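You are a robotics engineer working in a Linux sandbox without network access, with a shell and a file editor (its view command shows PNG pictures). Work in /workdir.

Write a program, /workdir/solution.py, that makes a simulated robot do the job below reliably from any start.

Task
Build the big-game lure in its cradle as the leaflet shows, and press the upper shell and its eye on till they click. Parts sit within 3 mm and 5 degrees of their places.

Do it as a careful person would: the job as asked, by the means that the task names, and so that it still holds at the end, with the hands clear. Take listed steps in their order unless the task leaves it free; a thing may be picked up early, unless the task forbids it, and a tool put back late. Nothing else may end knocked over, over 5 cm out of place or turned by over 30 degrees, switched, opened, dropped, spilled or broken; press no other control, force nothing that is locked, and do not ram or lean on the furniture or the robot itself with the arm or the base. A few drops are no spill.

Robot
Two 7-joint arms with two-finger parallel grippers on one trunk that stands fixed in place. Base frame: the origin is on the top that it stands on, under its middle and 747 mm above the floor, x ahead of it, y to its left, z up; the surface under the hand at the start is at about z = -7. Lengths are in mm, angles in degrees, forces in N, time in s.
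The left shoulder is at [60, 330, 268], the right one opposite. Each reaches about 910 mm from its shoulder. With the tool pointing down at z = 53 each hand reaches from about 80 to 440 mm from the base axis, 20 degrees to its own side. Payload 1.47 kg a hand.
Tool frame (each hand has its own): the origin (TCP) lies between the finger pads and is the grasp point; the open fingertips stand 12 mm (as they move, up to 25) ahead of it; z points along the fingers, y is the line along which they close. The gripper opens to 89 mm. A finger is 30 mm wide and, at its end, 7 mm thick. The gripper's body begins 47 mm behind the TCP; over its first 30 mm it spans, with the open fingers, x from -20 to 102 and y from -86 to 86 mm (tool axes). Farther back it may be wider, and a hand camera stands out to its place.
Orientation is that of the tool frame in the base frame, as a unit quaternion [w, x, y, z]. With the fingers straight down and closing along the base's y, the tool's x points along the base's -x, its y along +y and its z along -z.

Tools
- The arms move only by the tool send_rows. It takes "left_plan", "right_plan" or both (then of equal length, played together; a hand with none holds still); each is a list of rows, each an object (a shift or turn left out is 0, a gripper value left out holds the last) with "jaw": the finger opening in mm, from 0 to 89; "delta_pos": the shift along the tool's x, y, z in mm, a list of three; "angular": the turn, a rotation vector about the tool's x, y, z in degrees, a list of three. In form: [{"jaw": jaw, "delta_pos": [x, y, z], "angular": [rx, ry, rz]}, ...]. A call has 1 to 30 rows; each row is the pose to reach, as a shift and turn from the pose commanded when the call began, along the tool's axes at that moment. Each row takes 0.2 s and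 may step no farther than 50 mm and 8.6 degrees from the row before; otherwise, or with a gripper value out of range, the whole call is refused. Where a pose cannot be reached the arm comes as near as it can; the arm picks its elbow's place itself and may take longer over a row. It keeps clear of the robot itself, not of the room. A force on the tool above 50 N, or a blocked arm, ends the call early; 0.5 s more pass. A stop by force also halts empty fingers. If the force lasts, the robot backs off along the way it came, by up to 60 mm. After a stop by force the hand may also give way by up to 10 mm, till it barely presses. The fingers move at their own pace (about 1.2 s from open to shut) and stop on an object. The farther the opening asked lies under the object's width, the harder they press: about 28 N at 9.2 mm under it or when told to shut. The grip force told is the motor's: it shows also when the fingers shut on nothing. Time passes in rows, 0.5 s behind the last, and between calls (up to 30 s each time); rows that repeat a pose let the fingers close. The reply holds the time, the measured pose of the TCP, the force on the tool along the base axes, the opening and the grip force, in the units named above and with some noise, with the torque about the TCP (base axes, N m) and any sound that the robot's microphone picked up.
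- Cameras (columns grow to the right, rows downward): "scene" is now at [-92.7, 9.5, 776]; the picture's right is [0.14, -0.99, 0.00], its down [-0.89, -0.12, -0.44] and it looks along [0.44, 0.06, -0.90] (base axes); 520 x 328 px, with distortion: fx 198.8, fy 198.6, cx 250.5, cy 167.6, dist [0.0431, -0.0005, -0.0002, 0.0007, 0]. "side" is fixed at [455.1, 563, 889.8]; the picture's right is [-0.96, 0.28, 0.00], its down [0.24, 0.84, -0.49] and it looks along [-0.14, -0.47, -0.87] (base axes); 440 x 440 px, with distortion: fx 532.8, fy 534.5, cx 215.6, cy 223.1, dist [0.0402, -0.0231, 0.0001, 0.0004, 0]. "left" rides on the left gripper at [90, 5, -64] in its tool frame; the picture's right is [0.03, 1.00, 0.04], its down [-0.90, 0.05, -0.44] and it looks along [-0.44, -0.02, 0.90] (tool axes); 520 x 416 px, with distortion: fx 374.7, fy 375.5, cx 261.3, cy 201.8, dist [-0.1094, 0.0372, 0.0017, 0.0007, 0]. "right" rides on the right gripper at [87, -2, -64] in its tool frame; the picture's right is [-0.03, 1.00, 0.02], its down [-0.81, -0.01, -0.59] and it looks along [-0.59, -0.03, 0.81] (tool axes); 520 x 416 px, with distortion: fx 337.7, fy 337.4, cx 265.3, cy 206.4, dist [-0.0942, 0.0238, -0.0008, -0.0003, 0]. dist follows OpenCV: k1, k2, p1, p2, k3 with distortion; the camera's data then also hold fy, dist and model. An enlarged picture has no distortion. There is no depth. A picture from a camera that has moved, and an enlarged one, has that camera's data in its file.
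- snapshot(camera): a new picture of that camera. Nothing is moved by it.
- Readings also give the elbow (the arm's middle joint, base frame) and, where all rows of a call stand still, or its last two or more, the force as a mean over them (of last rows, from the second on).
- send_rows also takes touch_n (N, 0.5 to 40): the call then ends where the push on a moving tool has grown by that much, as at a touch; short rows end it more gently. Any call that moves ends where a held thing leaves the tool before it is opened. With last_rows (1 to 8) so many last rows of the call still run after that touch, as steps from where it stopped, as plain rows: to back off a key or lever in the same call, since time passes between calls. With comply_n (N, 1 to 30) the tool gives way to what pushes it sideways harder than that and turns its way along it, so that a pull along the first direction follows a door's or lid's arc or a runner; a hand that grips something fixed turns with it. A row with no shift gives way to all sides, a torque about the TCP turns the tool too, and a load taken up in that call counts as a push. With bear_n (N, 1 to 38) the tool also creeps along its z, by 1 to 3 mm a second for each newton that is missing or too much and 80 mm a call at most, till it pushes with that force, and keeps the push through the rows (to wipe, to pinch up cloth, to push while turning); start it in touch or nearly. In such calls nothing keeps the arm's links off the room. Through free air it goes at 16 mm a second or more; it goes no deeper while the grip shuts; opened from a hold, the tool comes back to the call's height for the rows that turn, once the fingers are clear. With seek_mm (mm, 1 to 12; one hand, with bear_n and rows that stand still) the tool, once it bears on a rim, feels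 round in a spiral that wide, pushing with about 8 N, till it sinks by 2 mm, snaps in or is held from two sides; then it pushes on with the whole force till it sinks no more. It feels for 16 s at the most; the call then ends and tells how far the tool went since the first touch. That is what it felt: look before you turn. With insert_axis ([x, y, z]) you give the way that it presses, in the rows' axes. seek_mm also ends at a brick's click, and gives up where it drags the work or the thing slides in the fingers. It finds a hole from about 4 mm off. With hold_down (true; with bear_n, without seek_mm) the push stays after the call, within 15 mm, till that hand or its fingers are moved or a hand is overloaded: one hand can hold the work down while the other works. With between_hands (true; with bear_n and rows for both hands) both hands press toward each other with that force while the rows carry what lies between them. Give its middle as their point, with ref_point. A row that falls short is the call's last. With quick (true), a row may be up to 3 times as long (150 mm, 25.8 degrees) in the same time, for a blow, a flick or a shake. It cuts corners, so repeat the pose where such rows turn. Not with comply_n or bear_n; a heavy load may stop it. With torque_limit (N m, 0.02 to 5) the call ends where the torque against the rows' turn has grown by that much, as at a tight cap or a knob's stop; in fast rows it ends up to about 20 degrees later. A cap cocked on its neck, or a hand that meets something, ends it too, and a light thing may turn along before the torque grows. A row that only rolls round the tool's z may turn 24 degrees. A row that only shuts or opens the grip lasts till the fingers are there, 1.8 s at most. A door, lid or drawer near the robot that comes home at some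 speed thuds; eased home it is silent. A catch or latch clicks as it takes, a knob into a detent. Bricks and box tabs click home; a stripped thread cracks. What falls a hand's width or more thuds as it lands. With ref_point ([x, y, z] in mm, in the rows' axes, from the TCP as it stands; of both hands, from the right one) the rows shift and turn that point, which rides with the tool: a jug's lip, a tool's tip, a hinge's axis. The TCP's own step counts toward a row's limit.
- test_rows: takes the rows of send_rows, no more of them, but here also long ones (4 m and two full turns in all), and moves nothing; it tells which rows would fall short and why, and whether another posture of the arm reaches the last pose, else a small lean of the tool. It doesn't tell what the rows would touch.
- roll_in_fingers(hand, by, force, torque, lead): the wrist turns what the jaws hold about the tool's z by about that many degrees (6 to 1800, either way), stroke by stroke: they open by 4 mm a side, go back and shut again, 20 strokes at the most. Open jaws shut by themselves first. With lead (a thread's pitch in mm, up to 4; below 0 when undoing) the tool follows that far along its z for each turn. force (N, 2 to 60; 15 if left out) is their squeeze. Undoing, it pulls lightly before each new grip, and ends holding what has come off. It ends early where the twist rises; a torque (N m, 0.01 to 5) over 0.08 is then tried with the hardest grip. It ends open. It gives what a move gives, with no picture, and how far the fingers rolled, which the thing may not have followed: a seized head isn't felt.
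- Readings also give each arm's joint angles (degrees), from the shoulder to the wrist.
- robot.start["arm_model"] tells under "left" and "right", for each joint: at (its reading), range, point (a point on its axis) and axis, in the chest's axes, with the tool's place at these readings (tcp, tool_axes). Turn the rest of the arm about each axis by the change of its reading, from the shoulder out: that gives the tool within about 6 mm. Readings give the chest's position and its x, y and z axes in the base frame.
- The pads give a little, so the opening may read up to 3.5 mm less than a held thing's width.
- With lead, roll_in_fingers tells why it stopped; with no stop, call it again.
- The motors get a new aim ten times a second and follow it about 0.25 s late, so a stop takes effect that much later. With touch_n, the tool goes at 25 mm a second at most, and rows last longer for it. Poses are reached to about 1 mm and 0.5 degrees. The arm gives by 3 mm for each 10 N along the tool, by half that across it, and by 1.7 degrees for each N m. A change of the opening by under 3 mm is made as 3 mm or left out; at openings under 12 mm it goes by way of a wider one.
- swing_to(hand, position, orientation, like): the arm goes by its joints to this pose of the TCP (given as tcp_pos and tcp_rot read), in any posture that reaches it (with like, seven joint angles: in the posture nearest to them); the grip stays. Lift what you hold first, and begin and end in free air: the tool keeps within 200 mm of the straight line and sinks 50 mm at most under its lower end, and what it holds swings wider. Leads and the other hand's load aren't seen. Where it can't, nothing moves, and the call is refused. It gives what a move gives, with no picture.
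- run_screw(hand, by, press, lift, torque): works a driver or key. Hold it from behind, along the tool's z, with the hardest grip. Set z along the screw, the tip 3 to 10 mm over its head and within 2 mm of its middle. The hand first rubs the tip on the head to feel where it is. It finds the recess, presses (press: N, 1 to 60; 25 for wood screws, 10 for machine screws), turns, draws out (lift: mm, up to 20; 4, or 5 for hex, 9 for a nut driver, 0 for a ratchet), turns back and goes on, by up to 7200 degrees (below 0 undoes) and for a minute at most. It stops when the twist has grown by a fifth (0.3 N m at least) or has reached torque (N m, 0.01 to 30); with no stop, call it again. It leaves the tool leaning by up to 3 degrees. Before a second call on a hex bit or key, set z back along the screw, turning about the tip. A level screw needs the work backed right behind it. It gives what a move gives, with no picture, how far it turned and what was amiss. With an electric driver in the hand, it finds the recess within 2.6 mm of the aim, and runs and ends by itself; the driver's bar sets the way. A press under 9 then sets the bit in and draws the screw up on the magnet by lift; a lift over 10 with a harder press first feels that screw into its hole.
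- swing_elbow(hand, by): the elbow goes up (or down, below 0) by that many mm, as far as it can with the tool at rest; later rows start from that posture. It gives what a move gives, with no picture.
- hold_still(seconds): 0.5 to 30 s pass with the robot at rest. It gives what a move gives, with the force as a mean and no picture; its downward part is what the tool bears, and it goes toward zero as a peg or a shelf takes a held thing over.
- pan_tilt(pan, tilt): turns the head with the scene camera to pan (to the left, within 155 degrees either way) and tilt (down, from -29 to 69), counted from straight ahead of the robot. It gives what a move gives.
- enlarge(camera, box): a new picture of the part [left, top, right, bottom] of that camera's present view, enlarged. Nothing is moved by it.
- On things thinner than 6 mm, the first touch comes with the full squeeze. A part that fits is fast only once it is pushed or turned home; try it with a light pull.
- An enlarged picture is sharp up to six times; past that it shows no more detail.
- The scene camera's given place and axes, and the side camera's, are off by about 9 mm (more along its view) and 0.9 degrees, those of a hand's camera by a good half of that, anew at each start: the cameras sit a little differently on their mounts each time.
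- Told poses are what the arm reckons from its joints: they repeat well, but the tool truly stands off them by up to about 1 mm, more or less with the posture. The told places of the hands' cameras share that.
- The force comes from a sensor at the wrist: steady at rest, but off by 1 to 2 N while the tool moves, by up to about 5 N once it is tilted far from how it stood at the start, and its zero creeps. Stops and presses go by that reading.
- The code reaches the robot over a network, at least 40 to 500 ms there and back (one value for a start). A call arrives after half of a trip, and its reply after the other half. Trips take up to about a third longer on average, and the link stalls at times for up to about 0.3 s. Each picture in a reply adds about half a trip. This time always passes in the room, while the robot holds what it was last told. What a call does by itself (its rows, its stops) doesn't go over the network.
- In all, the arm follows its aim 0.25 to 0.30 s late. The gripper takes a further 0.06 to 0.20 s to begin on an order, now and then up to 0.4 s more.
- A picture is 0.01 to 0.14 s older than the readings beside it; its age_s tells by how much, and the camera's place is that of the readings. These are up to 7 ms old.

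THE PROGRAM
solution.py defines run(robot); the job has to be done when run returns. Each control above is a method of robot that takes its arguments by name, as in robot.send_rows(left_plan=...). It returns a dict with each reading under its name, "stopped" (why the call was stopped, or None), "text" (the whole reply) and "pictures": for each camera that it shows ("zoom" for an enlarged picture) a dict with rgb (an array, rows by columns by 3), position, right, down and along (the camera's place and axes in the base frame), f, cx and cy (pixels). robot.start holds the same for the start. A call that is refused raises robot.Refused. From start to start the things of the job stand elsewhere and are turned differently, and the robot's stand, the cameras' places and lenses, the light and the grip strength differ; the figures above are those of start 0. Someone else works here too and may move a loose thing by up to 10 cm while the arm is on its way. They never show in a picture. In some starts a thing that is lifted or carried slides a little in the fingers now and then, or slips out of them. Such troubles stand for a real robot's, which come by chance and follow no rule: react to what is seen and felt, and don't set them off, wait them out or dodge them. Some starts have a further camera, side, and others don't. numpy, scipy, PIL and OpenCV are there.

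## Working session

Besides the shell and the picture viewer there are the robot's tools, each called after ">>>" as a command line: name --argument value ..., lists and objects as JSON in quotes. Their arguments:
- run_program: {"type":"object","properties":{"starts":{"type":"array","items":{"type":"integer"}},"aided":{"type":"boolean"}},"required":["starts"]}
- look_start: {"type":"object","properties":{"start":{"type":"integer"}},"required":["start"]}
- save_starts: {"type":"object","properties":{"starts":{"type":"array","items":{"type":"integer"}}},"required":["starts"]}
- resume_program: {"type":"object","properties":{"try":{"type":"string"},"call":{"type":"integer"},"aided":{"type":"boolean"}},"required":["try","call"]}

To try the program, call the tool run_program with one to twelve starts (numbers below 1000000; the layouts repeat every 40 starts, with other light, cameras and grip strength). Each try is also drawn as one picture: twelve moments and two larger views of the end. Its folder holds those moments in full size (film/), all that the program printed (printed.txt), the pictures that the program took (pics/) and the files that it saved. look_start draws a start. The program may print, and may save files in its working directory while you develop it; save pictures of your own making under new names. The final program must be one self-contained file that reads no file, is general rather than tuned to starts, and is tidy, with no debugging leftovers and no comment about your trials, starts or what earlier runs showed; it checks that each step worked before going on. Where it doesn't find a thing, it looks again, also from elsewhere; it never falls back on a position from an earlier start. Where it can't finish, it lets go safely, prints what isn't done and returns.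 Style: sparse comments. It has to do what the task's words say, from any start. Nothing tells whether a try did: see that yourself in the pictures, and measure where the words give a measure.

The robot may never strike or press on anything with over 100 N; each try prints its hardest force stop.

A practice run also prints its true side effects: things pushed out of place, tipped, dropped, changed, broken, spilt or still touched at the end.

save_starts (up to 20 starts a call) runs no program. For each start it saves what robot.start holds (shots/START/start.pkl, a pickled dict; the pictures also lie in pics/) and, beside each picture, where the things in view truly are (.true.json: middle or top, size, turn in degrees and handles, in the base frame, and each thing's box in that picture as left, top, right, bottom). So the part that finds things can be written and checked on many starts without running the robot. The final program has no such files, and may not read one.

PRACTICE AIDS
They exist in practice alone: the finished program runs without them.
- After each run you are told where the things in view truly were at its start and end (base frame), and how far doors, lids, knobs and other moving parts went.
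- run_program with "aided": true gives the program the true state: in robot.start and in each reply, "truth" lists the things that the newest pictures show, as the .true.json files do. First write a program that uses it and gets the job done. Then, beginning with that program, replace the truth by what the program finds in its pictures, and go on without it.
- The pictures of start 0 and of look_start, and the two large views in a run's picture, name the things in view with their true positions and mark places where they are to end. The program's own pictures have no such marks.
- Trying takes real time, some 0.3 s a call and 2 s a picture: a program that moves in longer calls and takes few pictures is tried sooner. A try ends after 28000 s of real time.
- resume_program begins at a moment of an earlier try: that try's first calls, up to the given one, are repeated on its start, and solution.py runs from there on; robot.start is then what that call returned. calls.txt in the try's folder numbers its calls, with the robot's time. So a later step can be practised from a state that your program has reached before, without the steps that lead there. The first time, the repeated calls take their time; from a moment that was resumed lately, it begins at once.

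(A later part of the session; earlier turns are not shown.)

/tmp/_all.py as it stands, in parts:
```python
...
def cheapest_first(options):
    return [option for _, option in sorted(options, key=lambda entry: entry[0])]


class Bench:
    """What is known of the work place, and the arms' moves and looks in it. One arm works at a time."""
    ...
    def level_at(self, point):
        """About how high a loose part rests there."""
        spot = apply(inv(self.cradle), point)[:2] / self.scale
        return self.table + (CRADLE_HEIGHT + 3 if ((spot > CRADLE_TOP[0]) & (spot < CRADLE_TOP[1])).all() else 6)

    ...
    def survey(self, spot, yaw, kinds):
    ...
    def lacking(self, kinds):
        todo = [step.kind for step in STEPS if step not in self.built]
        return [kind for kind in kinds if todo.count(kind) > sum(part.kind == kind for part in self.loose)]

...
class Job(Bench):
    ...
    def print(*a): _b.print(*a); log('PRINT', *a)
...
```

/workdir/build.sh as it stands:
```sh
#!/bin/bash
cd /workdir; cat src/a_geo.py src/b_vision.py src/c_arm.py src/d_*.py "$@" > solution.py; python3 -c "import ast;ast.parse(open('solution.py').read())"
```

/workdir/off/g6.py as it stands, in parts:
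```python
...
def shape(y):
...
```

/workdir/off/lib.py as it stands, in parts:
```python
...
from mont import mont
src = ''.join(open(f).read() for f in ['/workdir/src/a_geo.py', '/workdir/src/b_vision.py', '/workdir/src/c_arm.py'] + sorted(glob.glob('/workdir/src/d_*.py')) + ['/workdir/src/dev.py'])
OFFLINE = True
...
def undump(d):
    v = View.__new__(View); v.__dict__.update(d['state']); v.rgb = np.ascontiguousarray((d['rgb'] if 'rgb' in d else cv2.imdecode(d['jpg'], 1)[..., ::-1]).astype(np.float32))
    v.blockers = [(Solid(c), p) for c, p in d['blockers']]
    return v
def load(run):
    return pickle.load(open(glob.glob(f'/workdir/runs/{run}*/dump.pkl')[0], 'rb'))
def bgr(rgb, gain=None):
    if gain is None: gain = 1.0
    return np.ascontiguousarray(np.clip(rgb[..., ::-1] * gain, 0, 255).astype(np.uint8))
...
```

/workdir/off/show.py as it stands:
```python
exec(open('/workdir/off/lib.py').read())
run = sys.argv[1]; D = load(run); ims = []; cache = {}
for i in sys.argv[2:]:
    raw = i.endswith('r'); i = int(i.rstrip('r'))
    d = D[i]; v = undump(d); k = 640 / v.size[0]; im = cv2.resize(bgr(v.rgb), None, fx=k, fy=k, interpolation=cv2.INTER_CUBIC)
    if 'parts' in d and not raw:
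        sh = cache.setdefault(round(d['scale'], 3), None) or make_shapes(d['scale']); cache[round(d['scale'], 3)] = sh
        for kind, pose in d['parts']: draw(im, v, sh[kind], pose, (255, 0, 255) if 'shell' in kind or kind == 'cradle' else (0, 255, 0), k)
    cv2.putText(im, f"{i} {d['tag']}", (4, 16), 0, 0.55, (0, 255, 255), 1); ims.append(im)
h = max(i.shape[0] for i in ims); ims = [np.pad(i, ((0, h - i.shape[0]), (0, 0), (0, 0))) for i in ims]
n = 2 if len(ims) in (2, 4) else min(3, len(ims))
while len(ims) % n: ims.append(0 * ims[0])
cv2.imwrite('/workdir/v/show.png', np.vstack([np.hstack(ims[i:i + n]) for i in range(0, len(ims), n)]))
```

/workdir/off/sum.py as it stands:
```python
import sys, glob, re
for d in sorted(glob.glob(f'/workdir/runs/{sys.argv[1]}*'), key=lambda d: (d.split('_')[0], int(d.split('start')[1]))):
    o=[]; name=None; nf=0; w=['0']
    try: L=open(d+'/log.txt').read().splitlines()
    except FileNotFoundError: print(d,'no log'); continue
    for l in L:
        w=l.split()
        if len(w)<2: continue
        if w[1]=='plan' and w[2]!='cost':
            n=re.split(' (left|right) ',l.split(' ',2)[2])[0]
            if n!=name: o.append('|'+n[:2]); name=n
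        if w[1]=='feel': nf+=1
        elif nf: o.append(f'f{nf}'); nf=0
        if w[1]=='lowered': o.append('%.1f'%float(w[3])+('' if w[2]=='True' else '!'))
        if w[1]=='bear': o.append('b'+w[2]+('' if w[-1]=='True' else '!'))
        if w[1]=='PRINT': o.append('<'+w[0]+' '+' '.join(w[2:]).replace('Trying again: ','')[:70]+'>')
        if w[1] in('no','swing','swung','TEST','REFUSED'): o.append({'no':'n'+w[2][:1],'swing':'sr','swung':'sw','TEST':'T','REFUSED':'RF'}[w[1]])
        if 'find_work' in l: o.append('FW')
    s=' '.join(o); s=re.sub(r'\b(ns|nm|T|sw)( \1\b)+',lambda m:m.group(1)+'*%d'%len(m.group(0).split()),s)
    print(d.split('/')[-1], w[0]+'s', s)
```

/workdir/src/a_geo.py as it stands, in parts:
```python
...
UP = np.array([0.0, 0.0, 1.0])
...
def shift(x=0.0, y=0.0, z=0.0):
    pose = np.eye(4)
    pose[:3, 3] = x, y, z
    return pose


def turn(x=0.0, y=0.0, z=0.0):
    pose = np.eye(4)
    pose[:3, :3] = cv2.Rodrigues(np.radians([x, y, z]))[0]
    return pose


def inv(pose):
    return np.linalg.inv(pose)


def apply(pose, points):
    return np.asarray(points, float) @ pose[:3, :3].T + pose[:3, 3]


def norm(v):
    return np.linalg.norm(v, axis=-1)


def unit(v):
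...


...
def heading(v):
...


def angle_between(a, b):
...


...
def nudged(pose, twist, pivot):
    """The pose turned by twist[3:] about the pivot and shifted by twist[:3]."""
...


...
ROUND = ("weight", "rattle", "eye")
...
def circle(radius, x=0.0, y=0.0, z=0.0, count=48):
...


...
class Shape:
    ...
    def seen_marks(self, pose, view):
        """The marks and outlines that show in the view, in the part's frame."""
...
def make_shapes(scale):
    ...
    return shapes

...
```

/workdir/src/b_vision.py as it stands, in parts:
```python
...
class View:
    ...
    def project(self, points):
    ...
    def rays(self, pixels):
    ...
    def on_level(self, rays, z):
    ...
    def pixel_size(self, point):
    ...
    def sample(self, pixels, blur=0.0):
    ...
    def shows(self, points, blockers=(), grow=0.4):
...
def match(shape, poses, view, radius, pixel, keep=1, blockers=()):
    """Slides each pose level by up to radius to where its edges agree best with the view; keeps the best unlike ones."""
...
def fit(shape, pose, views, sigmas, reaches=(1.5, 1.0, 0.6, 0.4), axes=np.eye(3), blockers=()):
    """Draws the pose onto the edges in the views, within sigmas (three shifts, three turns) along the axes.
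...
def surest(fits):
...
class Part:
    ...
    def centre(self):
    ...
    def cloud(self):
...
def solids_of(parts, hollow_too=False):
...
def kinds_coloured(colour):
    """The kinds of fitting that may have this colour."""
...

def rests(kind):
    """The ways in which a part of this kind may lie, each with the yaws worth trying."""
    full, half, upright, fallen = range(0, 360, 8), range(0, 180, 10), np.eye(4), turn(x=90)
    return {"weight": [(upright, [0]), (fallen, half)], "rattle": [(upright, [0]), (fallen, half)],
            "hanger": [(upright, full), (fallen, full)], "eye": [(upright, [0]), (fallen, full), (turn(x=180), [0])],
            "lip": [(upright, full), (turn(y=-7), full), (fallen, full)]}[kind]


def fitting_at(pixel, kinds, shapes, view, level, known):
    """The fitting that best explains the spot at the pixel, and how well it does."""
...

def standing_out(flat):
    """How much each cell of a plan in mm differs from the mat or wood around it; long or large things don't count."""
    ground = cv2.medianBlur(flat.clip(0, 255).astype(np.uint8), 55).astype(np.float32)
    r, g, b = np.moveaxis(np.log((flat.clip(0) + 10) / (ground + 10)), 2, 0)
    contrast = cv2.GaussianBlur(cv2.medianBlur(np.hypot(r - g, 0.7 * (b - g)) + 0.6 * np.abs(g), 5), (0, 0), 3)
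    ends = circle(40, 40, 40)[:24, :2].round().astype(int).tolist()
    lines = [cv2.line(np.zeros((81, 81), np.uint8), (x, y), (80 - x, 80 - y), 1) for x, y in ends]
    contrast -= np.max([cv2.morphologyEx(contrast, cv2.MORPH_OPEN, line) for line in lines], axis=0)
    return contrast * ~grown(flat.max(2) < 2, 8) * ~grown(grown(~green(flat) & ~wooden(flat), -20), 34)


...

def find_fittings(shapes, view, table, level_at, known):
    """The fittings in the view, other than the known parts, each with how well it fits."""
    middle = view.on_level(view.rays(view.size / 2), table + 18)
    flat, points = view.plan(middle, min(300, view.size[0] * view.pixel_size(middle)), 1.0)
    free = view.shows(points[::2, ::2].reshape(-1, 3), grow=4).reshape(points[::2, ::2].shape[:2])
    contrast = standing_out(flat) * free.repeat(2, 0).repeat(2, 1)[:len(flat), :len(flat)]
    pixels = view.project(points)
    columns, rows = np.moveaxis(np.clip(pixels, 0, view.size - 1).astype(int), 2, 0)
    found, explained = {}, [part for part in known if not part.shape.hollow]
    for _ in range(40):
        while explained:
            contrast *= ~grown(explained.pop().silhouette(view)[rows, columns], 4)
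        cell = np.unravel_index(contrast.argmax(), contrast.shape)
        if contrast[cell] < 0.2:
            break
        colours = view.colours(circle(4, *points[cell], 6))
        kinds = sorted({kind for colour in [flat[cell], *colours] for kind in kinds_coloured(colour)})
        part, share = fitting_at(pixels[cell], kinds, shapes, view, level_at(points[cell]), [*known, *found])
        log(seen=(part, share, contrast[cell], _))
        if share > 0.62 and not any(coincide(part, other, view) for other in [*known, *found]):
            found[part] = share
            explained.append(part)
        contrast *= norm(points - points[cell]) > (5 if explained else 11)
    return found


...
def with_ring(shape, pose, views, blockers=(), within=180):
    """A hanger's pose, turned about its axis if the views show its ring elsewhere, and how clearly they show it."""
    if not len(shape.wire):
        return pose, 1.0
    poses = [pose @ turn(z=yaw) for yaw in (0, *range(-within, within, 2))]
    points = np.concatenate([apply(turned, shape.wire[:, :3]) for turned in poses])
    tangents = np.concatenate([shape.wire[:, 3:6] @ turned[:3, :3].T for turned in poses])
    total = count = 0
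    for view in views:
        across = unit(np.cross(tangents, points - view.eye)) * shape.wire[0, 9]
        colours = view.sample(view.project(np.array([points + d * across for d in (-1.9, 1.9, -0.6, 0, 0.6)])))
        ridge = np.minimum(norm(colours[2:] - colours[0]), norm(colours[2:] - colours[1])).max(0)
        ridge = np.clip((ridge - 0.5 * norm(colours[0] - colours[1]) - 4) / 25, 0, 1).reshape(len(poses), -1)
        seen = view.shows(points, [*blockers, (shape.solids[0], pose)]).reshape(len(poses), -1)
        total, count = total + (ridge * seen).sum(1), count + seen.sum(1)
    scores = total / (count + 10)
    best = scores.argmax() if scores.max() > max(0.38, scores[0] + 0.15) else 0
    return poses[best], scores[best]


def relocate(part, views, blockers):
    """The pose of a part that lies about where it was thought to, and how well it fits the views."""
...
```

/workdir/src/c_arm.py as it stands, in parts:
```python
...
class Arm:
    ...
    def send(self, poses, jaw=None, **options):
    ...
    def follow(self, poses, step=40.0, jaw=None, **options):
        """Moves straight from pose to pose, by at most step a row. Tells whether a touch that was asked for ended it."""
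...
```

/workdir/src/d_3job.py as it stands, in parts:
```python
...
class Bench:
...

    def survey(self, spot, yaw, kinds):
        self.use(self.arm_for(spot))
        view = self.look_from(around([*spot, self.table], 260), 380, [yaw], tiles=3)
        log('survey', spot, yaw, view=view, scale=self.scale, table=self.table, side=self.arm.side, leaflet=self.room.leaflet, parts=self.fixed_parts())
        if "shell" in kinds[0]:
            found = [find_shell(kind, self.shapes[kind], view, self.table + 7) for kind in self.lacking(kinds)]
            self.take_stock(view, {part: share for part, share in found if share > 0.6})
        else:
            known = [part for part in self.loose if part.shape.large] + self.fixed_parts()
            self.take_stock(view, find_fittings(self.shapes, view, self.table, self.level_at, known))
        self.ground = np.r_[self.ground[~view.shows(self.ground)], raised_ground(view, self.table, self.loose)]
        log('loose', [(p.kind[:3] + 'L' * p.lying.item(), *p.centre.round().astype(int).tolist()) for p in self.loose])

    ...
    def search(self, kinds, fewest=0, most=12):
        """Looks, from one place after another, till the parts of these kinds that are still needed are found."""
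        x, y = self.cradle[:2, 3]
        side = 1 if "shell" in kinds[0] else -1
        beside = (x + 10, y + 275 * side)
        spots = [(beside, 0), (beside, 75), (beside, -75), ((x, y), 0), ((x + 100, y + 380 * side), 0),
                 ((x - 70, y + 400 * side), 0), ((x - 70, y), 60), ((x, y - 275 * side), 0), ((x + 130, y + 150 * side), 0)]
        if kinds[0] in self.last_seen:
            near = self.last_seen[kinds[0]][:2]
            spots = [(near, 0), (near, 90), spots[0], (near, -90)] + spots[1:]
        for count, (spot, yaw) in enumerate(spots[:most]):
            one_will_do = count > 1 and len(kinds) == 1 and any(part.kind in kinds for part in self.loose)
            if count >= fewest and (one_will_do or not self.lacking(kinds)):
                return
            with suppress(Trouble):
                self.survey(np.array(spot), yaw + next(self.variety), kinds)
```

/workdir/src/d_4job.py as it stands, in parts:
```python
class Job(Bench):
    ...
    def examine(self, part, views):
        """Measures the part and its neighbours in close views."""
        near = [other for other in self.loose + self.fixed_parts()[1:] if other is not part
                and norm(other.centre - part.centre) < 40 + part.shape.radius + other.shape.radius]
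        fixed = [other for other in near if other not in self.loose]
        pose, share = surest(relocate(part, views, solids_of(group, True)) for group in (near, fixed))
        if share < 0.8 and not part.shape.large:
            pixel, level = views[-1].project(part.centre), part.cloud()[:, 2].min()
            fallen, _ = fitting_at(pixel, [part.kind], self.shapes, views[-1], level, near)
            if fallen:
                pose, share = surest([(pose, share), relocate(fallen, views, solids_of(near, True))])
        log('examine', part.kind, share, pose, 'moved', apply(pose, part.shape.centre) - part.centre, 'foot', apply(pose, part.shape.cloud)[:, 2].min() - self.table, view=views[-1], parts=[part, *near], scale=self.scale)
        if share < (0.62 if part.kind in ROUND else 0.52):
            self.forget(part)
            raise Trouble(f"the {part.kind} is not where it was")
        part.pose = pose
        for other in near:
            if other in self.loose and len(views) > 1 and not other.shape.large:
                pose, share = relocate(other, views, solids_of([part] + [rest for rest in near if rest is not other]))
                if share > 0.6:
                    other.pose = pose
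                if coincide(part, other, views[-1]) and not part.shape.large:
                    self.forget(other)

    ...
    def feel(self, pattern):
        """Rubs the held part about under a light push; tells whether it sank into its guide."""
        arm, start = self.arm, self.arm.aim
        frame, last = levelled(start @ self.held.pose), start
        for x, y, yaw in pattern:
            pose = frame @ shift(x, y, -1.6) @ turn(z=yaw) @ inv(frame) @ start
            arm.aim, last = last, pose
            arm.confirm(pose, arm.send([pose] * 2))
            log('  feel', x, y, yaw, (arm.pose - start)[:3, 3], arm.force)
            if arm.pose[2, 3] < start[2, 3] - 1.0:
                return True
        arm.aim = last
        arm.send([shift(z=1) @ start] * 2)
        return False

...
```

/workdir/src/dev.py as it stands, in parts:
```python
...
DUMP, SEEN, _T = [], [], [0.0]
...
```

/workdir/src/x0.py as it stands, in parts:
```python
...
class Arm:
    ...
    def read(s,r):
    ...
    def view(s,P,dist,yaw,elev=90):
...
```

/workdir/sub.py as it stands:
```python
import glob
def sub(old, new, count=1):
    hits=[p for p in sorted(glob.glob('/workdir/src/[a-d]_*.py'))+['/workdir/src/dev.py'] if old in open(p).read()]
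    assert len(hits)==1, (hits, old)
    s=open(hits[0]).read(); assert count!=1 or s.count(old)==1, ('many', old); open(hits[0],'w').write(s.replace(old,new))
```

```bash
cd /workdir; cp -r src bak/src_019; python3 off/sum.py 019 | cut -c1-700; grep -n "survey\|PRINT" runs/019_start35/log.txt | sed -n 4,10p; grep -v feel runs/019_start25/log.txt | grep -B3 "row 1 steps" | cut -c1-200; grep -v feel runs/019_start31/log.txt | grep -B22 -m1 "no place to look" | cut -c1-200 | head -12
```

```text
019_start0 864s |lo -0.1 |we -0.9 |we -0.3 |we -0.7 |ra -1.3 |ra -1.2 -0.4 |ha -0.3 |ha 2.6 f6 -0.0 |ha ns nm -0.3 |li -1.4 |up 1.5 b1.50 |ey 0.5 b1.16 <864 The lure is built.>
019_start2 806s sw |lo 0.3 |we -0.4 |we -0.7 |we 9.1 f1 -0.0 |ra -0.6 |ra 9.0 f3 -0.5 |ha <446 the part slipped out of the fingers.> 7.2 f1 -0.3 |ha 2.3 f1 0.1 |ha 7.5 f2 3.0 f3 -0.2 |li 12.6 f1 -0.3 |up 10.4 f7 9.3 f18 1.1 b0.40 |ey 1.1 b1.28 <806 The lure is built.>
019_start25 1054s T sr nm T sr nm T sr nm T sr nm T sr nm T sr nm T sr nm T |lo T sr nm T sr nm T sr nm T sr nm -0.2 |we -0.2 |we -0.4 |we -1.1 ns sr ns -0.4 -0.4 |ra -0.4 |ra -0.1 |ha -0.5 |ha 8.7 f1 4.1 f11 <677 row 1 steps farther than a row can; nothing moved.> 0.2 8.6 f10 4.1 f11 <763 row 1 steps farther than a row can; nothing moved.> 0.1 0.1 |ha 8.1 f6 -0.7 |li 0.3 |up T sr nm 1.1 b1.43 |ey 1.0 b1.07 <1054 The lure is built.>
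019_start28 698s T*5 |lo sr nm sr nm sr nm sw 0.2 |we -0.0 |we -0.2 |we 10.1 f1 -0.3 |ra 10.5 f1 0.2 |ra 10.5 f2 0.1 |ha -0.4 |ha 3.4 f3 2.6 f1 0.4 |ha 9.4 f11 3.3 f3 -0.2 |li 0.0 |up 12.8 f1 1.1 b1.00 |ey 1.6 b1.02 <698 The lure is built.>
019_start31 1058s |lo -0.5 T sr nm |we -0.4 |we -0.3 |we -0.7 |ra -0.4 T*45 |ra T sr nm T sr nm T sr nm T sr nm T sr nm T sr nm T sr nm T sr nm T sr nm T sr nm T sr nm T sr nm <517 the left arm finds no place to look from.> T*46 sr nm T sr nm T sr nm T sr nm T sr nm T sr nm T sr nm T sr nm T sr nm T sr nm T sr nm T sr nm <568 the left arm finds no place to look from.> T*46 -0.2 9.1 f1 -0.2 |ha 0.1 |ha 1.6 |ha 0.1 |li -0.7 |up 1.1 T sr nm b1.05 |ey 1.2 b1.12 <1058 The lure is built.>
019_start33 1060s |lo <232 the part slipped out of the fingers.> 0.0 |we -0.1 |we -0.1 |we 1.8 <485 the part slipped out of the fingers.> -0.7 |ra <574 the part slipped out of the fingers.> -0.3 |ra sr ns -0.1 9.4 f2 0.3 |ha -0.0 T |ha 0.0 |ha 2.8 f1 -0.1 |li 13.6 f4 0.2 |up 0.6 b0.40 |ey 1.3 b1.24 <1060 The lure is built.>
019_start35 2292s |lo -0.4 |we -0.6 |we -0.5 |we -0.1 -0.4 |ra 0.2 0.2 |ra 0.4 -0.3 |ha 7.7 f3 -1.0 |ha -0.5 |ha -1.4 |li <680 the part slipped out of the fingers.> <954 no lip is to be seen.> <1216 no lip is to be seen.> <1491 no lip is to be seen.> <1758 no lip is to be seen.> <2008 no lip is to be seen.> <2262 Giving up: no lip is to be seen.> <2292 Not done: lip, upper shell, eye.>
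148:680 PRINT Trying again: the part slipped out of the fingers.
149:686   view 64 survey [ 316.2 -154.7] -20
151:719   view 65 survey [ 316.2 -154.7] 125
153:746   view 66 survey [ 273.42 -269.87] -10
155:773   view 67 survey [ 316.2 -154.7] -125
157:799   view 68 survey [ 273.42 -269.87] 75
159:821   view 69 survey [ 273.42 -269.87] -75
658   view 51 work 0.78 [-0.29 -0.01 -0.11|-0.0 -0.0 -0.0]
662 lowered True 8.71 [-0.85 -0.42 -8.70|-0.2 -0.1 -0.0] [ 0.2  0.1 -0.2]
664 lowered True 4.11 [-1.12 -0.42 -3.98|-0.2 -0.1 -0.0] [-0.2 -0.3  1.2]
677 PRINT Trying again: row 1 steps farther than a row can; nothing moved.
--
732   view 55 work 0.80 [0.19 0.17 -0.28|-0.0 -0.0 -0.1]
737 lowered True 8.62 [-0.70 -0.25 -8.64|-0.2 0.0 0.2] [ 0.4  0.  -0.5]
750 lowered True 4.12 [-0.91 1.60 -4.02|-0.2 0.0 0.2] [0.1 0.  0.2]
763 PRINT Trying again: row 1 steps farther than a row can; nothing moved.
517 no move [164.75 -313.08 103.53|180.0 0.0 -50.5] False
517 TEST 4 left hand would fall short: row 3, 4 (row 3: the arm would meet the other arm; short by 33.0 mm and 6.0 degrees; no clear posture reaches the last pose from her
517 swing refused
517 no move [151.67 -291.42 105.10|180.0 -12.0 -90.5] False
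517 TEST 5 left hand would fall short: row 4, 5 (row 4: the arm would meet the other arm; short by 40.0 mm and 3.0 degrees; no clear posture reaches the last pose from her
517 swing refused
517 no move [174.53 -309.58 103.53|180.0 0.0 -20.5] False
517 TEST 4 left hand would fall short: row 3, 4 (row 3: the arm would meet the other arm; short by 40.0 mm and 3.0 degrees; no clear posture reaches the last pose from her
517 swing refused
517 no move [141.85 -285.26 102.88|180.0 -24.0 -50.5] False
517 TEST 6 left hand would fall short: row 3, 4, 5, 6 (row 3: the arm would meet the other arm; short by 21.0 mm and 14.0 degrees; no clear posture reaches the last pose f
517 swing refused
```

```bash
cd /workdir && grep -v "feel" runs/019_start25/log.txt | awk '$1>=635 && $1<=800' | grep "plan\|held\|grip\|work" | cut -c1-220; grep feel runs/019_start25/log.txt | head -12 | cut -c1-80; python3 off/show.py 019_start25 50 51 55; cp v/show.png v/a.png; python3 off/show.py 019_start35 64r 65r 66r; python3 -c "
import cv2, numpy as np
a,b=cv2.imread('v/a.png'),cv2.imread('v/show.png'); cv2.imwrite('v/show.png', cv2.resize(np.vstack([a,b]),None,fx=0.8,fy=0.8,interpolation=cv2.INTER_AREA))"
```

```text
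636 plan hanger at 28 mm right 5.83 tool [228.16 -515.43 43.37|179.7 9.5 -30.4] grip [5.78 3.34 44.29|180.0 10.0 -150.0] put [238.46 -277.86 59.88|180.0 10.0 23.6]
647 gripped 11.60 11.76 from 27.76 off [0.03 0.04 -0.24|-0.3 -0.2 -0.4] [-0.2  0.1 -0.1]
653 held hange 0.85 [ 0.08 -0.24  0.03] [ 0.41 -0.02 -0.36] y -0.24
653   view 50 work 0.79 [-0.47 0.48 -0.37|-0.1 -0.0 -0.0]
658 held hange 0.75 [ 0.03 -0.03 -0.01] [ -5.24   0.59 -31.7 ] y -0.27
658   view 51 work 0.78 [-0.29 -0.01 -0.11|-0.0 -0.0 -0.0]
694 plan hanger at 28 mm right 6.24 tool [204.29 -619.49 42.35|179.4 10.3 167.5] grip [5.78 3.34 44.29|180.0 10.0 -150.0] put [238.99 -277.14 59.40|180.0 10.0 23.6]
706 plan hanger at 28 mm right 6.50 tool [205.00 -616.66 43.53|-179.9 9.8 166.7] grip [5.78 3.34 44.29|180.0 10.0 -150.0] put [238.99 -277.14 59.40|180.0 10.0 23.6]
718 gripped 11.60 11.76 from 27.76 off [0.30 0.19 -0.33|-0.0 -0.2 -0.4] [ 0.2  0.  -0.3]
728 held hange 0.86 [-0.03 -0.14 -0.03] [-0.04 -0.12 -0.38] y -0.14
728   view 54 work 0.83 [-0.40 -1.31 0.35|-0.0 -0.0 -0.0]
732 held hange 0.77 [ 0.04 -0.06  0.04] [ -5.23   0.43 -31.41] y -0.21
732   view 55 work 0.80 [0.19 0.17 -0.28|-0.0 -0.0 -0.1]
785 plan hanger at 28 mm right 7.44 tool [229.64 -514.02 43.60|180.0 9.7 -45.3] grip [6.45 1.73 44.29|180.0 10.0 -165.0] put [237.35 -275.09 59.47|180.0 10.0 8.5]
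798 plan hanger at 28 mm right 10.39 tool [232.81 -512.13 43.55|-180.0 9.9 -80.6] grip [6.45 1.73 44.29|180.0 10.0 -165.0] put [237.35 -275.09 59.47|180.0 10.0 8.5]
663   feel 0.80 0.00 0 [-1.2 -0.1 -1.4] [ 0.1  0.1 -0.5]
666   feel 0 0 3 [ 0.8 -0.6  0.3] [-0.2  0.4  2.8]
667   feel 0 0 0 [ 0.8 -0.6  0. ] [ 1.  -0.4  2.4]
668   feel 0 0 -3 [ 0.8  0.2 -0.3] [-0.5 -0.2  3.5]
669   feel 0 0 -6 [ 1.   0.3 -0.4] [-0.1 -0.3  3.3]
670   feel 0 0 0 [ 0.8 -0.3 -0.4] [-0.4 -0.4  3.7]
671   feel 0 0 3 [ 0.5 -1.1 -0.2] [-0.3  0.8  3.3]
673   feel 0 0 6 [ 0.2 -0.8 -0.1] [0.8 0.1 2.8]
674   feel 0 0 9 [ 0.5 -1.4 -0.2] [0.  0.5 3.2]
675   feel 0 0 0 [ 0.5 -0.4 -0.5] [-0.1  0.   2.5]
676   feel 0 0 -6 [ 0.6  0.4 -0.8] [ 0.1 -0.4  3.2]
677   feel 0 0 -9 [ 0.8  0.5 -1. ] [-0.5  0.4  3.4]
```

View /workdir/v/show.png

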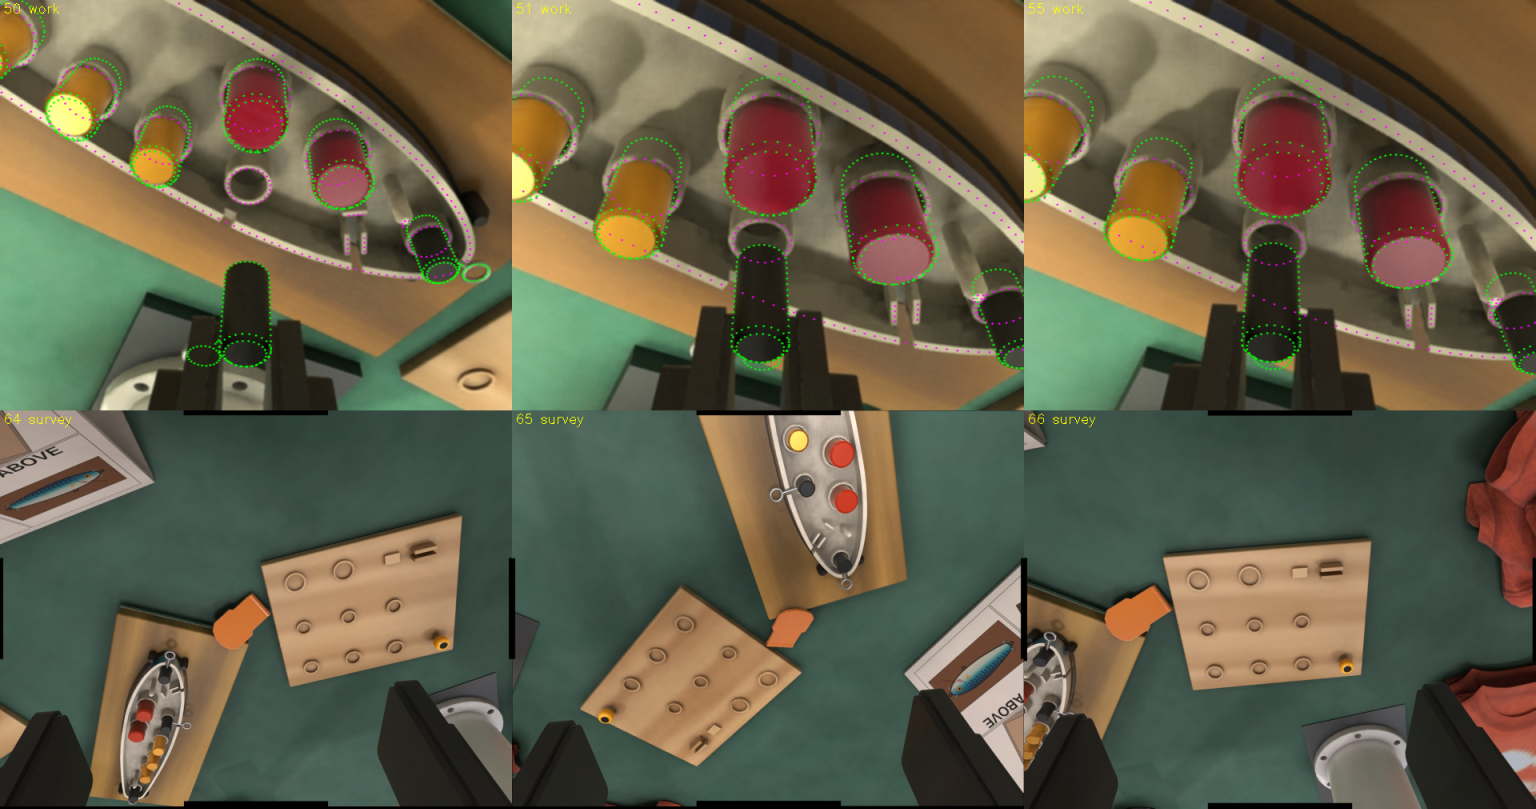

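```bash
cd /workdir && cat > off/t_ring2.py <<'EOF'
exec(open('/workdir/off/lib.py').read())
def scores(shape, pose, view, grow, within=40):
    yaws = (0, *range(-within, within, 2))
    poses = [pose @ turn(z=yaw) for yaw in yaws]
    points = np.concatenate([apply(turned, shape.wire[:, :3]) for turned in poses])
    tangents = np.concatenate([shape.wire[:, 3:6] @ turned[:3, :3].T for turned in poses])
    across = unit(np.cross(tangents, points - view.eye)) * shape.wire[0, 9]
    colours = view.sample(view.project(np.array([points + d * across for d in (-1.9, 1.9, -0.6, 0, 0.6)])))
    ridge = np.minimum(norm(colours[2:] - colours[0]), norm(colours[2:] - colours[1])).max(0)
    ridge = np.clip((ridge - 0.5 * norm(colours[0] - colours[1]) - 4) / 25, 0, 1).reshape(len(poses), -1)
    seen = view.shows(points, [(shape.solids[0], pose)], grow).reshape(len(poses), -1)
    s = (ridge * seen).sum(1) / (seen.sum(1) + 10); k = s.argmax()
    return '%.2f/%d best %d:%.2f/%d' % (s[0], seen[0].sum(), yaws[k], s[k], seen[k].sum())
for run in sorted(glob.glob('runs/019*') + glob.glob('runs/017*')):
    try: D = pickle.load(open(run + '/dump.pkl', 'rb'))
    except Exception: continue
    sh = None
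    for i, d in enumerate(D):
        if d['tag'] == 'work' and d['parts'][-1][0] == 'hanger':
            pose = d['parts'][-1][1]; tool = d['state']['tool']
            if norm((pose - tool)[:3, 3]) > 60: continue
            sh = sh or make_shapes(d['scale']); v = undump(d)
            a, b = scores(sh['hanger'], pose, v, 0.4), scores(sh['hanger'], pose, v, 2.0)
            if float(a[:4]) < 0.5 or abs(heading((inv(tool) @ pose)[:3, 0])) > 100: print(run[5:], i, 'wire yaw in tool %.0f' % heading((inv(tool) @ pose)[:3, 0]), a, '|', b)
EOF
python3 off/t_ring2.py | head -50
```

```text
017_start12 46 wire yaw in tool 27 0.45/17 best 0:0.45/17 | 0.00/0 best 6:0.21/7
017_start12 47 wire yaw in tool 27 0.47/17 best 0:0.47/17 | 0.00/0 best 6:0.28/7
017_start12 52 wire yaw in tool 118 0.56/17 best -2:0.63/17 | 0.48/13 best -4:0.55/12
017_start12 53 wire yaw in tool 118 0.63/17 best 0:0.63/17 | 0.57/13 best 0:0.57/13
017_start26 46 wire yaw in tool -33 0.21/18 best -10:0.35/27 | 0.09/1 best -12:0.24/21
017_start26 52 wire yaw in tool 73 0.31/34 best 8:0.42/34 | 0.28/32 best 8:0.40/32
017_start26 53 wire yaw in tool 75 0.47/34 best -4:0.56/34 | 0.44/32 best -4:0.54/32
017_start3 52 wire yaw in tool -48 0.41/7 best -2:0.44/8 | 0.00/0 best -40:0.20/26
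017_start3 53 wire yaw in tool -47 0.41/7 best 4:0.50/10 | 0.00/0 best -22:0.21/9
019_start0 49 wire yaw in tool 12 0.46/26 best -2:0.51/26 | 0.38/20 best -2:0.39/18
019_start0 55 wire yaw in tool 13 0.47/34 best -4:0.56/34 | 0.44/32 best -4:0.54/32
019_start2 50 wire yaw in tool 14 0.45/23 best -2:0.52/22 | 0.37/11 best 0:0.37/11
019_start25 50 wire yaw in tool -150 0.00/0 best -22:0.11/14 | 0.00/0 best -32:0.00/12
019_start25 51 wire yaw in tool 178 0.50/11 best 0:0.50/11 | 0.00/0 best 0:0.00/0
019_start25 54 wire yaw in tool -150 0.00/0 best 28:0.10/11 | 0.00/0 best 0:0.00/0
019_start25 55 wire yaw in tool 178 0.38/11 best -4:0.40/11 | 0.00/0 best 0:0.00/0
019_start25 59 wire yaw in tool -164 0.08/4 best 18:0.17/13 | 0.00/0 best 0:0.00/0
019_start25 60 wire yaw in tool -166 0.29/4 best 4:0.38/6 | 0.00/0 best 0:0.00/0
019_start28 47 wire yaw in tool 15 0.47/25 best -6:0.49/22 | 0.34/18 best 6:0.39/21
019_start31 48 wire yaw in tool -163 0.07/4 best -6:0.17/2 | 0.00/0 best 0:0.00/0
019_start31 49 wire yaw in tool -163 0.08/3 best -6:0.17/2 | 0.00/0 best 0:0.00/0
019_start33 61 wire yaw in tool -49 0.47/34 best 8:0.59/34 | 0.45/32 best 8:0.57/32
019_start35 52 wire yaw in tool 29 0.44/10 best 0:0.44/10 | 0.00/0 best 10:0.17/8
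019_start35 53 wire yaw in tool 30 0.38/10 best 8:0.39/21 | 0.00/0 best 10:0.24/7
```

```bash
cd /workdir && cat > /tmp/e.py <<'EOF'
from sub import sub
sub('''[*blockers, (shape.solids[0], pose)]).reshape''', '''[*blockers, (shape.solids[0], pose)], 2).reshape''')
sub('''        arm.send([shift(z=1) @ start] * 2)''', '''        arm.follow([shift(z=1) @ start])''')
import re
s = open('src/b_vision.py').read()
a, b = s.index('def rests(kind):'), s.index('def standing_out(flat):')
s = s[:a] + '''def rests(kind, leaning):
    """The ways in which a part of this kind may lie flat, or else lean on something; each with the yaws worth trying."""
    full, upright, fallen = range(0, 360, 8), np.eye(4), turn(x=90)
    if not leaning:
        return {"weight": [(upright, [0]), (fallen, full[:23])], "rattle": [(upright, [0]), (fallen, full[:23])],
                "hanger": [(upright, full), (fallen, full)], "eye": [(upright, [0]), (fallen, full), (turn(x=180), [0])],
                "lip": [(upright, full), (turn(y=-7), full), (fallen, full)]}[kind]
    rolls = (22, 45, 68, 112, 135, 158) if kind == "eye" else (18, 36, 54, 72, 90, 108, 126, 144, 162)
    pitches = {"lip": (0, -15, 15, -32, 32, -50, 50), "hanger": (0, -25, 25, -55, -90)}.get(kind, [0])
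    return [(turn(y=pitch) @ turn(x=roll), range(0, 360, 12)) for pitch in pitches
            for roll in (rolls[:4] if kind in ("weight", "rattle") else rolls)]


def readings_at(pixel, kind, shape, view, level, known, leaning=False):
    """Parts of this kind that might explain the spot at the pixel, each with how well it does."""
    spot = view.on_level(view.rays(pixel), level)
    blockers = solids_of([part for part in known if norm(part.centre - spot) < 55 + part.shape.radius])
    poses = []
    for rest, yaws in rests(kind, leaning):
        rest = rest @ shift(*-shape.centre)
        height = 10 if leaning else 4 * (kind == "eye") - apply(rest, shape.cloud)[:, 2].min()
        spot = view.on_level(view.rays(pixel), level + height)
        poses.append([shift(*spot) @ turn(z=yaw) @ rest for yaw in yaws])
    sigmas = [5, 5, 8, 8, 8, 8] if leaning else [5, 5, 4, 2, 2, 5]
    for group in [sum(poses, [])] if leaning else poses:
        for pose in match(shape, group, view, 32 if kind == "lip" else 12, 0.7, 12 if leaning else 3, blockers):
            pose, share = fit(shape, pose, [view], sigmas, (3, 2) * leaning + (2, 1.4, 1, 0.6), blockers=blockers)
            if pose[2, 2] < 0 and kind != "eye":
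                pose = nudged(pose, np.r_[0, 0, 0, 180 * pose[:3, 0]], apply(pose, shape.centre))
            body = apply(pose, shape.solids[0].cloud(3))
            seen = view.shows(body, blockers)
            if seen.mean() > 0.5 and kind in kinds_coloured(np.median(view.colours(body[seen]), axis=0)):
                part = Part(kind, shape, pose)
                yield part, share - (0.15 if leaning else 0.05 if kind == "eye" else 0.1) * (part.lying or leaning)


''' + s[b:]
open('src/b_vision.py', 'w').write(s)
sub('''def find_fittings(shapes, view, table, level_at, known):
    """The fittings in the view, other than the known parts, each with how well it fits."""''',
'''def find_fittings(shapes, view, table, level_at, known, lost):
    """The fittings in the view, other than the known parts, each with how well it fits. Lost kinds may lie any way."""''')
sub('''        part, share = fitting_at(pixels[cell], kinds, shapes, view, level_at(points[cell]), [*known, *found])
''', '''        part, share = None, 0.0
        for leaning, kind in product((False, True), kinds):
            if not leaning or kind in lost and share < 0.75:
                readings = readings_at(pixels[cell], kind, shapes[kind], view, level_at(points[cell]), [*known, *found], leaning)
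                part, share = surest([(part, share), *readings])
''')
sub('''.astype(np.uint8), 55)''', '''.astype(np.uint8), 71)''')
sub('''self.level_at, known))''', '''self.level_at, known, self.lacking(kinds) if thorough else []))''')
sub('''    def survey(self, spot, yaw, kinds):''', '''    def survey(self, spot, yaw, kinds, thorough):''')
sub('''yaw + next(self.variety), kinds)''', '''yaw + next(self.variety), kinds, count > 0 or kinds[0] in self.last_seen)''')
sub('''            fallen, _ = fitting_at(pixel, [part.kind], self.shapes, views[-1], level, near)
            if fallen:
                pose, share = surest([(pose, share), relocate(fallen, views, solids_of(near, True))])
''', '''            readings = [(-merit, other) for leaning in (False, True)
                        for other, merit in readings_at(pixel, part.kind, part.shape, views[-1], level, near, leaning)]
            fits = [relocate(other, views, solids_of(near, True)) for other in cheapest_first(readings)[:5]]
            pose, share = surest([(pose, share)] + [(other, merit - 0.08) for other, merit in fits])
''')
EOF
python3 /tmp/e.py && ./build.sh src/dev.py && cat > off/t_det2.py <<'EOF'
exec(open('/workdir/off/lib.py').read())
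run, lost = sys.argv[1], sys.argv[2].split(','); D = load(run)
idx = [int(a) for a in sys.argv[3:]] or [i for i, d in enumerate(D) if d['tag'] == 'survey']
for i in idx:
    d = D[i]
    if d['tag'] != 'survey': continue
    v = undump(d); S = make_shapes(d['scale']); t0 = time.time(); SEEN.clear()
    known = [Part(k, S[k], p) for k, p in d['parts']]
    b = Bench.__new__(Bench); b.cradle, b.scale, b.table = known[0].pose, d['scale'], d['table']
    found = find_fittings(S, v, d['table'], b.level_at, known, lost)
    f = lambda p, m: f"{p.kind[:3]}({p.centre[0]:.0f},{p.centre[1]:.0f},{p.cloud()[:, 2].min() - d['table']:.0f})t{angle_between(p.pose[:3, 2], UP):.0f}" + (f"p{angle_between(p.pose[:3, 0], UP) - 90:.0f}" if p.kind not in ROUND else '') + f":{m:.2f}"
    print(i, len(found), *[f(p, m) for p, m in found.items() if p.kind in lost or m < 0.72], '| rej', *[f(p, p.merit) for p in SEEN if p not in found and p.kind in lost and p.merit > 0.5][:4], f'{time.time() - t0:.0f}s', flush=True)
EOF
(python3 off/t_det2.py 019_start35 lip 64 65 66 67 68 69 70 > /tmp/p1 & python3 off/t_det2.py 016_start9 lip,eye 42 43 45 46 47 > /tmp/p2; wait; cat /tmp/p1 /tmp/p2)
```

```text
Still running in the background as job /tmp/bash_jobs.1000/b76870c840c4 (pid 6290).
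```

```bash
cat /tmp/p1 /tmp/p2; top -bn1 | head -12
```

```text
64 2 lip(345,-143,0)t78p-19:0.62 | rej lip(344,-143,-1)t76p-19:0.59 lip(345,-144,0)t78p-21:0.59 lip(344,-143,-0)t76p-19:0.58 lip(345,-144,-0)t77p-21:0.59 110s
65 2 lip(345,-144,1)t78p-20:0.65 | rej lip(348,-149,-6)t80p-24:0.62 lip(347,-149,-5)t80p-23:0.60 103s
66 2 lip(347,-145,4)t78p-17:0.67 | rej 73s
67 1 lip(346,-143,-1)t78p-20:0.62 | rej lip(346,-143,-1)t78p-20:0.62 lip(305,20,12)t67p-33:0.54 76s
68 1 | rej lip(346,-145,-0)t78p-23:0.53 lip(346,-145,-0)t78p-23:0.55 lip(346,-145,-0)t78p-23:0.55 lip(346,-145,-0)t78p-23:0.54 77s
69 1 | rej lip(346,-138,-2)t81p-17:0.55 lip(346,-138,-2)t81p-17:0.54 lip(309,-135,-8)t67p49:0.62 lip(346,-138,-2)t81p-17:0.54 93s
42 8 wei(286,-327,4)t1:0.72 lip(399,-397,6)t71p-3:0.65 eye(308,-418,11)t0:0.96 wei(416,-265,3)t1:0.71 | rej eye(415,-403,11)t62:0.54 lip(397,-397,4)t66p-2:0.54 eye(282,-527,10)t135:0.54 lip(304,-622,-8)t76p-51:0.53 147s
43 7 wei(288,-327,5)t2:0.71 eye(310,-420,11)t1:0.92 eye(405,-366,13)t93:0.70 | rej lip(399,-398,5)t71p-5:0.54 lip(399,-399,4)t71p-5:0.53 lip(399,-398,5)t71p-5:0.54 eye(263,-547,11)t118:0.50 190s
45 9 lip(398,-398,6)t71p-3:0.65 han(310,-276,2)t82p4:0.62 eye(306,-420,10)t0:0.90 | rej eye(284,-525,10)t135:0.52 lip(397,-388,2)t9p-8:0.57 eye(563,-511,11)t127:0.54 lip(260,-546,-4)t90p-49:0.51 161s
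top - 22:49:23 up  7:23,  0 users,  load average: 2.05, 1.81, 1.25
Tasks: 84 total, 3 running, 81 sleep, 0 d-sleep, 0 stopped, 0 zombie
%Cpu(s): 97.6 us,  2.4 sy,  0.0 ni,  0.0 id,  0.0 wa,  0.0 hi,  0.0 si,  0.0 st 
MiB Mem :   3984.7 total,   3151.2 free,    642.9 used,    429.8 buff/cache     
MiB Swap:      0.0 total,      0.0 free,      0.0 used.   3341.8 avail Mem 

  PID USER      PR  NI    VIRT    RES    SHR S  %CPU  %MEM     TIME+ COMMAND
 6299 agent     20   0  690312 224896  59504 R  99.2   5.5   9:44.08 python3.13
 6300 agent     20   0  684540 219660  59412 R  99.2   5.4   9:43.51 python3.13
    1 root      10 -10   66172  13836  10116 S   0.0   0.3   1:34.71 process_a+
    2 root      20   0       0      0      0 S   0.0   0.0   0:00.01 kthreadd
    3 root      20   0       0      0      0 S   0.0   0.0   0:00.00 pool_work+
```

```bash
kill -- -$(cat /tmp/bash_jobs.1000/b76870c840c4/pid); cd /workdir; cat off/crop.py; grep -n "DROP\|examine lip\|examine eye" runs/016_start[467]/log.txt | cut -c1-170 | head -50
```

```text
exec(open('/workdir/off/lib.py').read())
def crops(run, p, tags, n=6, r=28, t0=0, size=240):
    out=[]; p=np.array(p,float)
    for i,d in enumerate(load(run)):
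        if d['tag'] in tags and d['t']>=t0 and len(out)<n:
            v=undump(d)
            if v.shows(p[None])[0]:
                c=v.project(p); k=size/(2*r/v.pixel_size(p))
                im=cv2.warpAffine(bgr(v.rgb),np.c_[np.eye(2)*k,size/2-c*k],(size,size),flags=cv2.INTER_CUBIC); cv2.putText(im,str(i),(3,14),0,0.5,(0,255,255),1); out.append(im)
    return np.hstack(out+[np.zeros((size,size,3),np.uint8)]*(n-len(out)))
runs/016_start4/log.txt:36:228 PRINT Trying again: TEST DROP hanger.
runs/016_start4/log.txt:50:274   view 15 examine lip 0.71 [404.61 -489.18 19.58|0.6 -7.2 -85.0] moved [-1.75  0.43 -1.32] foot 6.54
runs/016_start4/log.txt:51:277   view 16 examine lip 0.67 [405.58 -489.49 20.54|0.2 -7.4 -84.6] moved [ 1.14 -0.29  1.05] foot 7.50
runs/016_start4/log.txt:54:291 PRINT Trying again: TEST DROP lip.
runs/016_start4/log.txt:62:381   view 20 examine lip 0.62 [360.83 -376.71 9.64|90.4 -1.6 -50.7] moved [1.1  0.87 2.11] foot 8.34
runs/016_start4/log.txt:64:385   view 21 examine lip 0.65 [361.29 -376.62 9.42|89.0 -2.1 -51.8] moved [ 0.06 -0.23 -0.01] foot 7.98
runs/016_start4/log.txt:72:418   view 22 examine lip 0.74 [302.27 -186.48 33.33|0.4 -7.1 -51.9] moved [-0.2  -0.66 -0.31] foot 20.28
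runs/016_start4/log.txt:73:422   view 23 examine lip 0.73 [302.81 -186.26 33.49|0.6 -6.8 -52.2] moved [0.45 0.12 0.01] foot 20.45
runs/016_start4/log.txt:115:525   view 35 examine eye 0.96 [323.58 -542.99 13.91|-0.2 0.0 3.4] moved [ 3.03 -0.35  3.82] foot 15.49
runs/016_start4/log.txt:116:528   view 36 examine eye 0.95 [324.15 -542.34 14.84|0.1 -0.3 -1.5] moved [0.55 0.62 0.93] foot 16.41
runs/016_start4/log.txt:119:541 PRINT Trying again: TEST DROP eye.
runs/016_start4/log.txt:212:1434   view 81 examine eye 0.96 [316.84 -485.40 9.08|-18.5 4.9 0.5] moved [ 1.72 -1.    1.72] foot 8.15
runs/016_start4/log.txt:213:1439   view 82 examine eye 0.97 [317.01 -485.68 9.73|-19.0 5.0 0.6] moved [ 0.17 -0.25  0.64] foot 8.73
runs/016_start6/log.txt:24:214 PRINT Trying again: TEST DROP hanger.
runs/016_start6/log.txt:47:289   view 17 examine lip 0.71 [373.61 -335.25 16.00|0.4 0.4 -95.1] moved [-0.98 -0.34 -2.12] foot 7.54
runs/016_start6/log.txt:48:294   view 18 examine lip 0.71 [374.25 -335.25 16.40|0.6 0.2 -94.9] moved [ 0.74 -0.01  0.46] foot 8.04
runs/016_start6/log.txt:51:307 PRINT Trying again: TEST DROP lip.
runs/016_start6/log.txt:84:697   view 34 examine lip 0.19 [384.95 -104.81 14.60|1.7 0.8 -175.3] moved [-0.37  5.02 -0.98] foot 5.84
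runs/016_start6/log.txt:101:764   view 41 examine eye 0.97 [258.60 -379.20 8.68|0.2 -0.2 -4.0] moved [-0.65 -1.22 -1.05] foot 16.27
runs/016_start6/log.txt:102:769   view 42 examine eye 0.93 [259.51 -378.34 9.66|0.5 -0.1 -0.5] moved [0.92 0.84 0.98] foot 17.23
runs/016_start6/log.txt:109:811   view 44 examine eye 0.79 [271.18 -366.03 7.65|180.0 -3.7 7.8] moved [ 1.14 -0.92  1.06] foot 8.03
runs/016_start6/log.txt:110:814   view 45 examine eye 0.76 [271.53 -365.21 8.30|180.0 -0.3 -0.4] moved [0.15 0.79 0.64] foot 8.90
runs/016_start6/log.txt:113:828 PRINT Trying again: TEST DROP eye.
runs/016_start6/log.txt:119:863   view 47 examine eye 0.75 [241.75 -299.92 7.74|-179.9 0.3 -7.7] moved [0.38 1.08 0.06] foot 8.34
runs/016_start6/log.txt:120:866   view 48 examine eye 0.73 [241.94 -300.21 8.02|179.8 0.2 -6.7] moved [ 0.2  -0.31  0.28] foot 8.62
runs/016_start6/log.txt:126:898   view 49 examine eye 0.52 [358.04 -22.08 17.35|8.6 89.0 -32.2] moved [ 8.58 -8.47 -0.63] foot 18.16
runs/016_start6/log.txt:131:923   view 51 examine eye 0.75 [358.03 -23.54 17.67|179.9 0.4 4.2] moved [-1.4   0.62 -2.34] foot 18.27
runs/016_start6/log.txt:132:927   view 52 examine eye 0.68 [358.25 -23.99 18.51|-176.5 -2.1 0.7] moved [ 0.36 -0.23  0.85] foot 18.85
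runs/016_start6/log.txt:138:957   view 53 examine eye 0.47 [361.88 -23.15 19.04|-2.2 85.7 -44.2] moved [12.36 -9.58  1.27] foot 19.87
runs/016_start6/log.txt:143:984   view 55 examine eye 0.75 [361.70 -25.05 17.82|-179.7 0.3 -4.0] moved [-0.61  0.83 -1.78] foot 18.41
runs/016_start6/log.txt:144:988   view 56 examine eye 0.71 [361.71 -25.29 18.16|-176.6 -2.0 -3.7] moved [ 0.16 -0.06  0.35] foot 18.51
runs/016_start6/log.txt:150:1018   view 57 examine eye 0.46 [359.28 -22.25 18.91|0.0 85.3 -46.7] moved [ 9.56 -8.89  1.16] foot 19.75
runs/016_start7/log.txt:26:198 PRINT Trying again: TEST DROP hanger.
runs/016_start7/log.txt:44:242   view 15 examine lip 0.75 [458.90 -431.15 21.42|0.5 -7.0 -82.3] moved [0.63 0.86 2.92] foot 7.69
runs/016_start7/log.txt:45:246   view 16 examine lip 0.72 [459.91 -430.94 23.19|-0.3 -6.8 -82.6] moved [0.9  0.19 1.69] foot 9.46
runs/016_start7/log.txt:48:258 PRINT Trying again: TEST DROP lip.
runs/016_start7/log.txt:58:348   view 21 examine lip 0.77 [404.40 -395.98 13.55|89.7 -2.6 -98.2] moved [ 0.58 -1.82  2.45] foot 11.24
runs/016_start7/log.txt:59:352   view 22 examine lip 0.63 [404.33 -396.23 11.23|90.1 -5.1 -98.6] moved [-0.24 -0.15 -1.21] foot 8.95
runs/016_start7/log.txt:64:358   view 23 examine lip 0.67 [404.04 -395.81 10.78|89.6 -5.2 -98.0] moved [-0.02  0.38 -0.4 ] foot 8.44
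runs/016_start7/log.txt:90:437   view 30 examine eye 0.94 [376.80 -525.76 17.45|0.2 0.7 8.7] moved [2.51 1.97 3.01] foot 17.82
runs/016_start7/log.txt:91:441   view 31 examine eye 0.95 [376.62 -526.06 18.06|0.2 0.3 16.8] moved [-0.2  -0.31  0.61] foot 18.48
runs/016_start7/log.txt:94:453 PRINT Trying again: TEST DROP eye.
runs/016_start7/log.txt:98:474   view 33 examine eye 0.98 [365.23 -461.44 9.64|-0.1 0.3 -3.9] moved [ 1.51 -0.68  1.57] foot 10.06
runs/016_start7/log.txt:99:478   view 34 examine eye 0.87 [365.32 -461.55 9.55|-0.3 0.4 1.0] moved [ 0.09 -0.1  -0.09] foot 9.96
```

```bash
cd /workdir; cat > /tmp/v.py <<'EOF'
exec(open('/workdir/off/lib.py').read())
def crop(run, i, r, size=400, over=True):
    d = load(run)[i]; v = undump(d); kind, pose = d['parts'][0]; sh = make_shapes(d['scale'])[kind]; p = apply(pose, sh.centre)
    c = v.project(p); k = size / (2 * r / v.pixel_size(p))
    im = cv2.warpAffine(bgr(v.rgb), np.c_[np.eye(2) * k, size / 2 - c * k], (size, size), flags=cv2.INTER_CUBIC)
    if over:
        for q in (v.project(apply(pose, sh.seen_marks(pose, v)[:, :3])) - c) * k + size / 2: cv2.circle(im, tuple((q * 16).astype(int)), 12, (255, 0, 0), -1, cv2.LINE_AA, 4)
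    return im
a = np.hstack([crop('016_start4', 20, 38), crop('016_start7', 22, 38), crop('016_start7', 21, 38, over=False)])
b = np.hstack([crop('016_start6', 44, 14, 300), crop('016_start6', 45, 14, 300, False), crop('016_start6', 52, 14, 300), crop('016_start4', 82, 14, 300)])
cv2.imwrite('v/show.png', np.vstack([a, b]))
EOF
python3 /tmp/v.py
```

```text
(no output)
```

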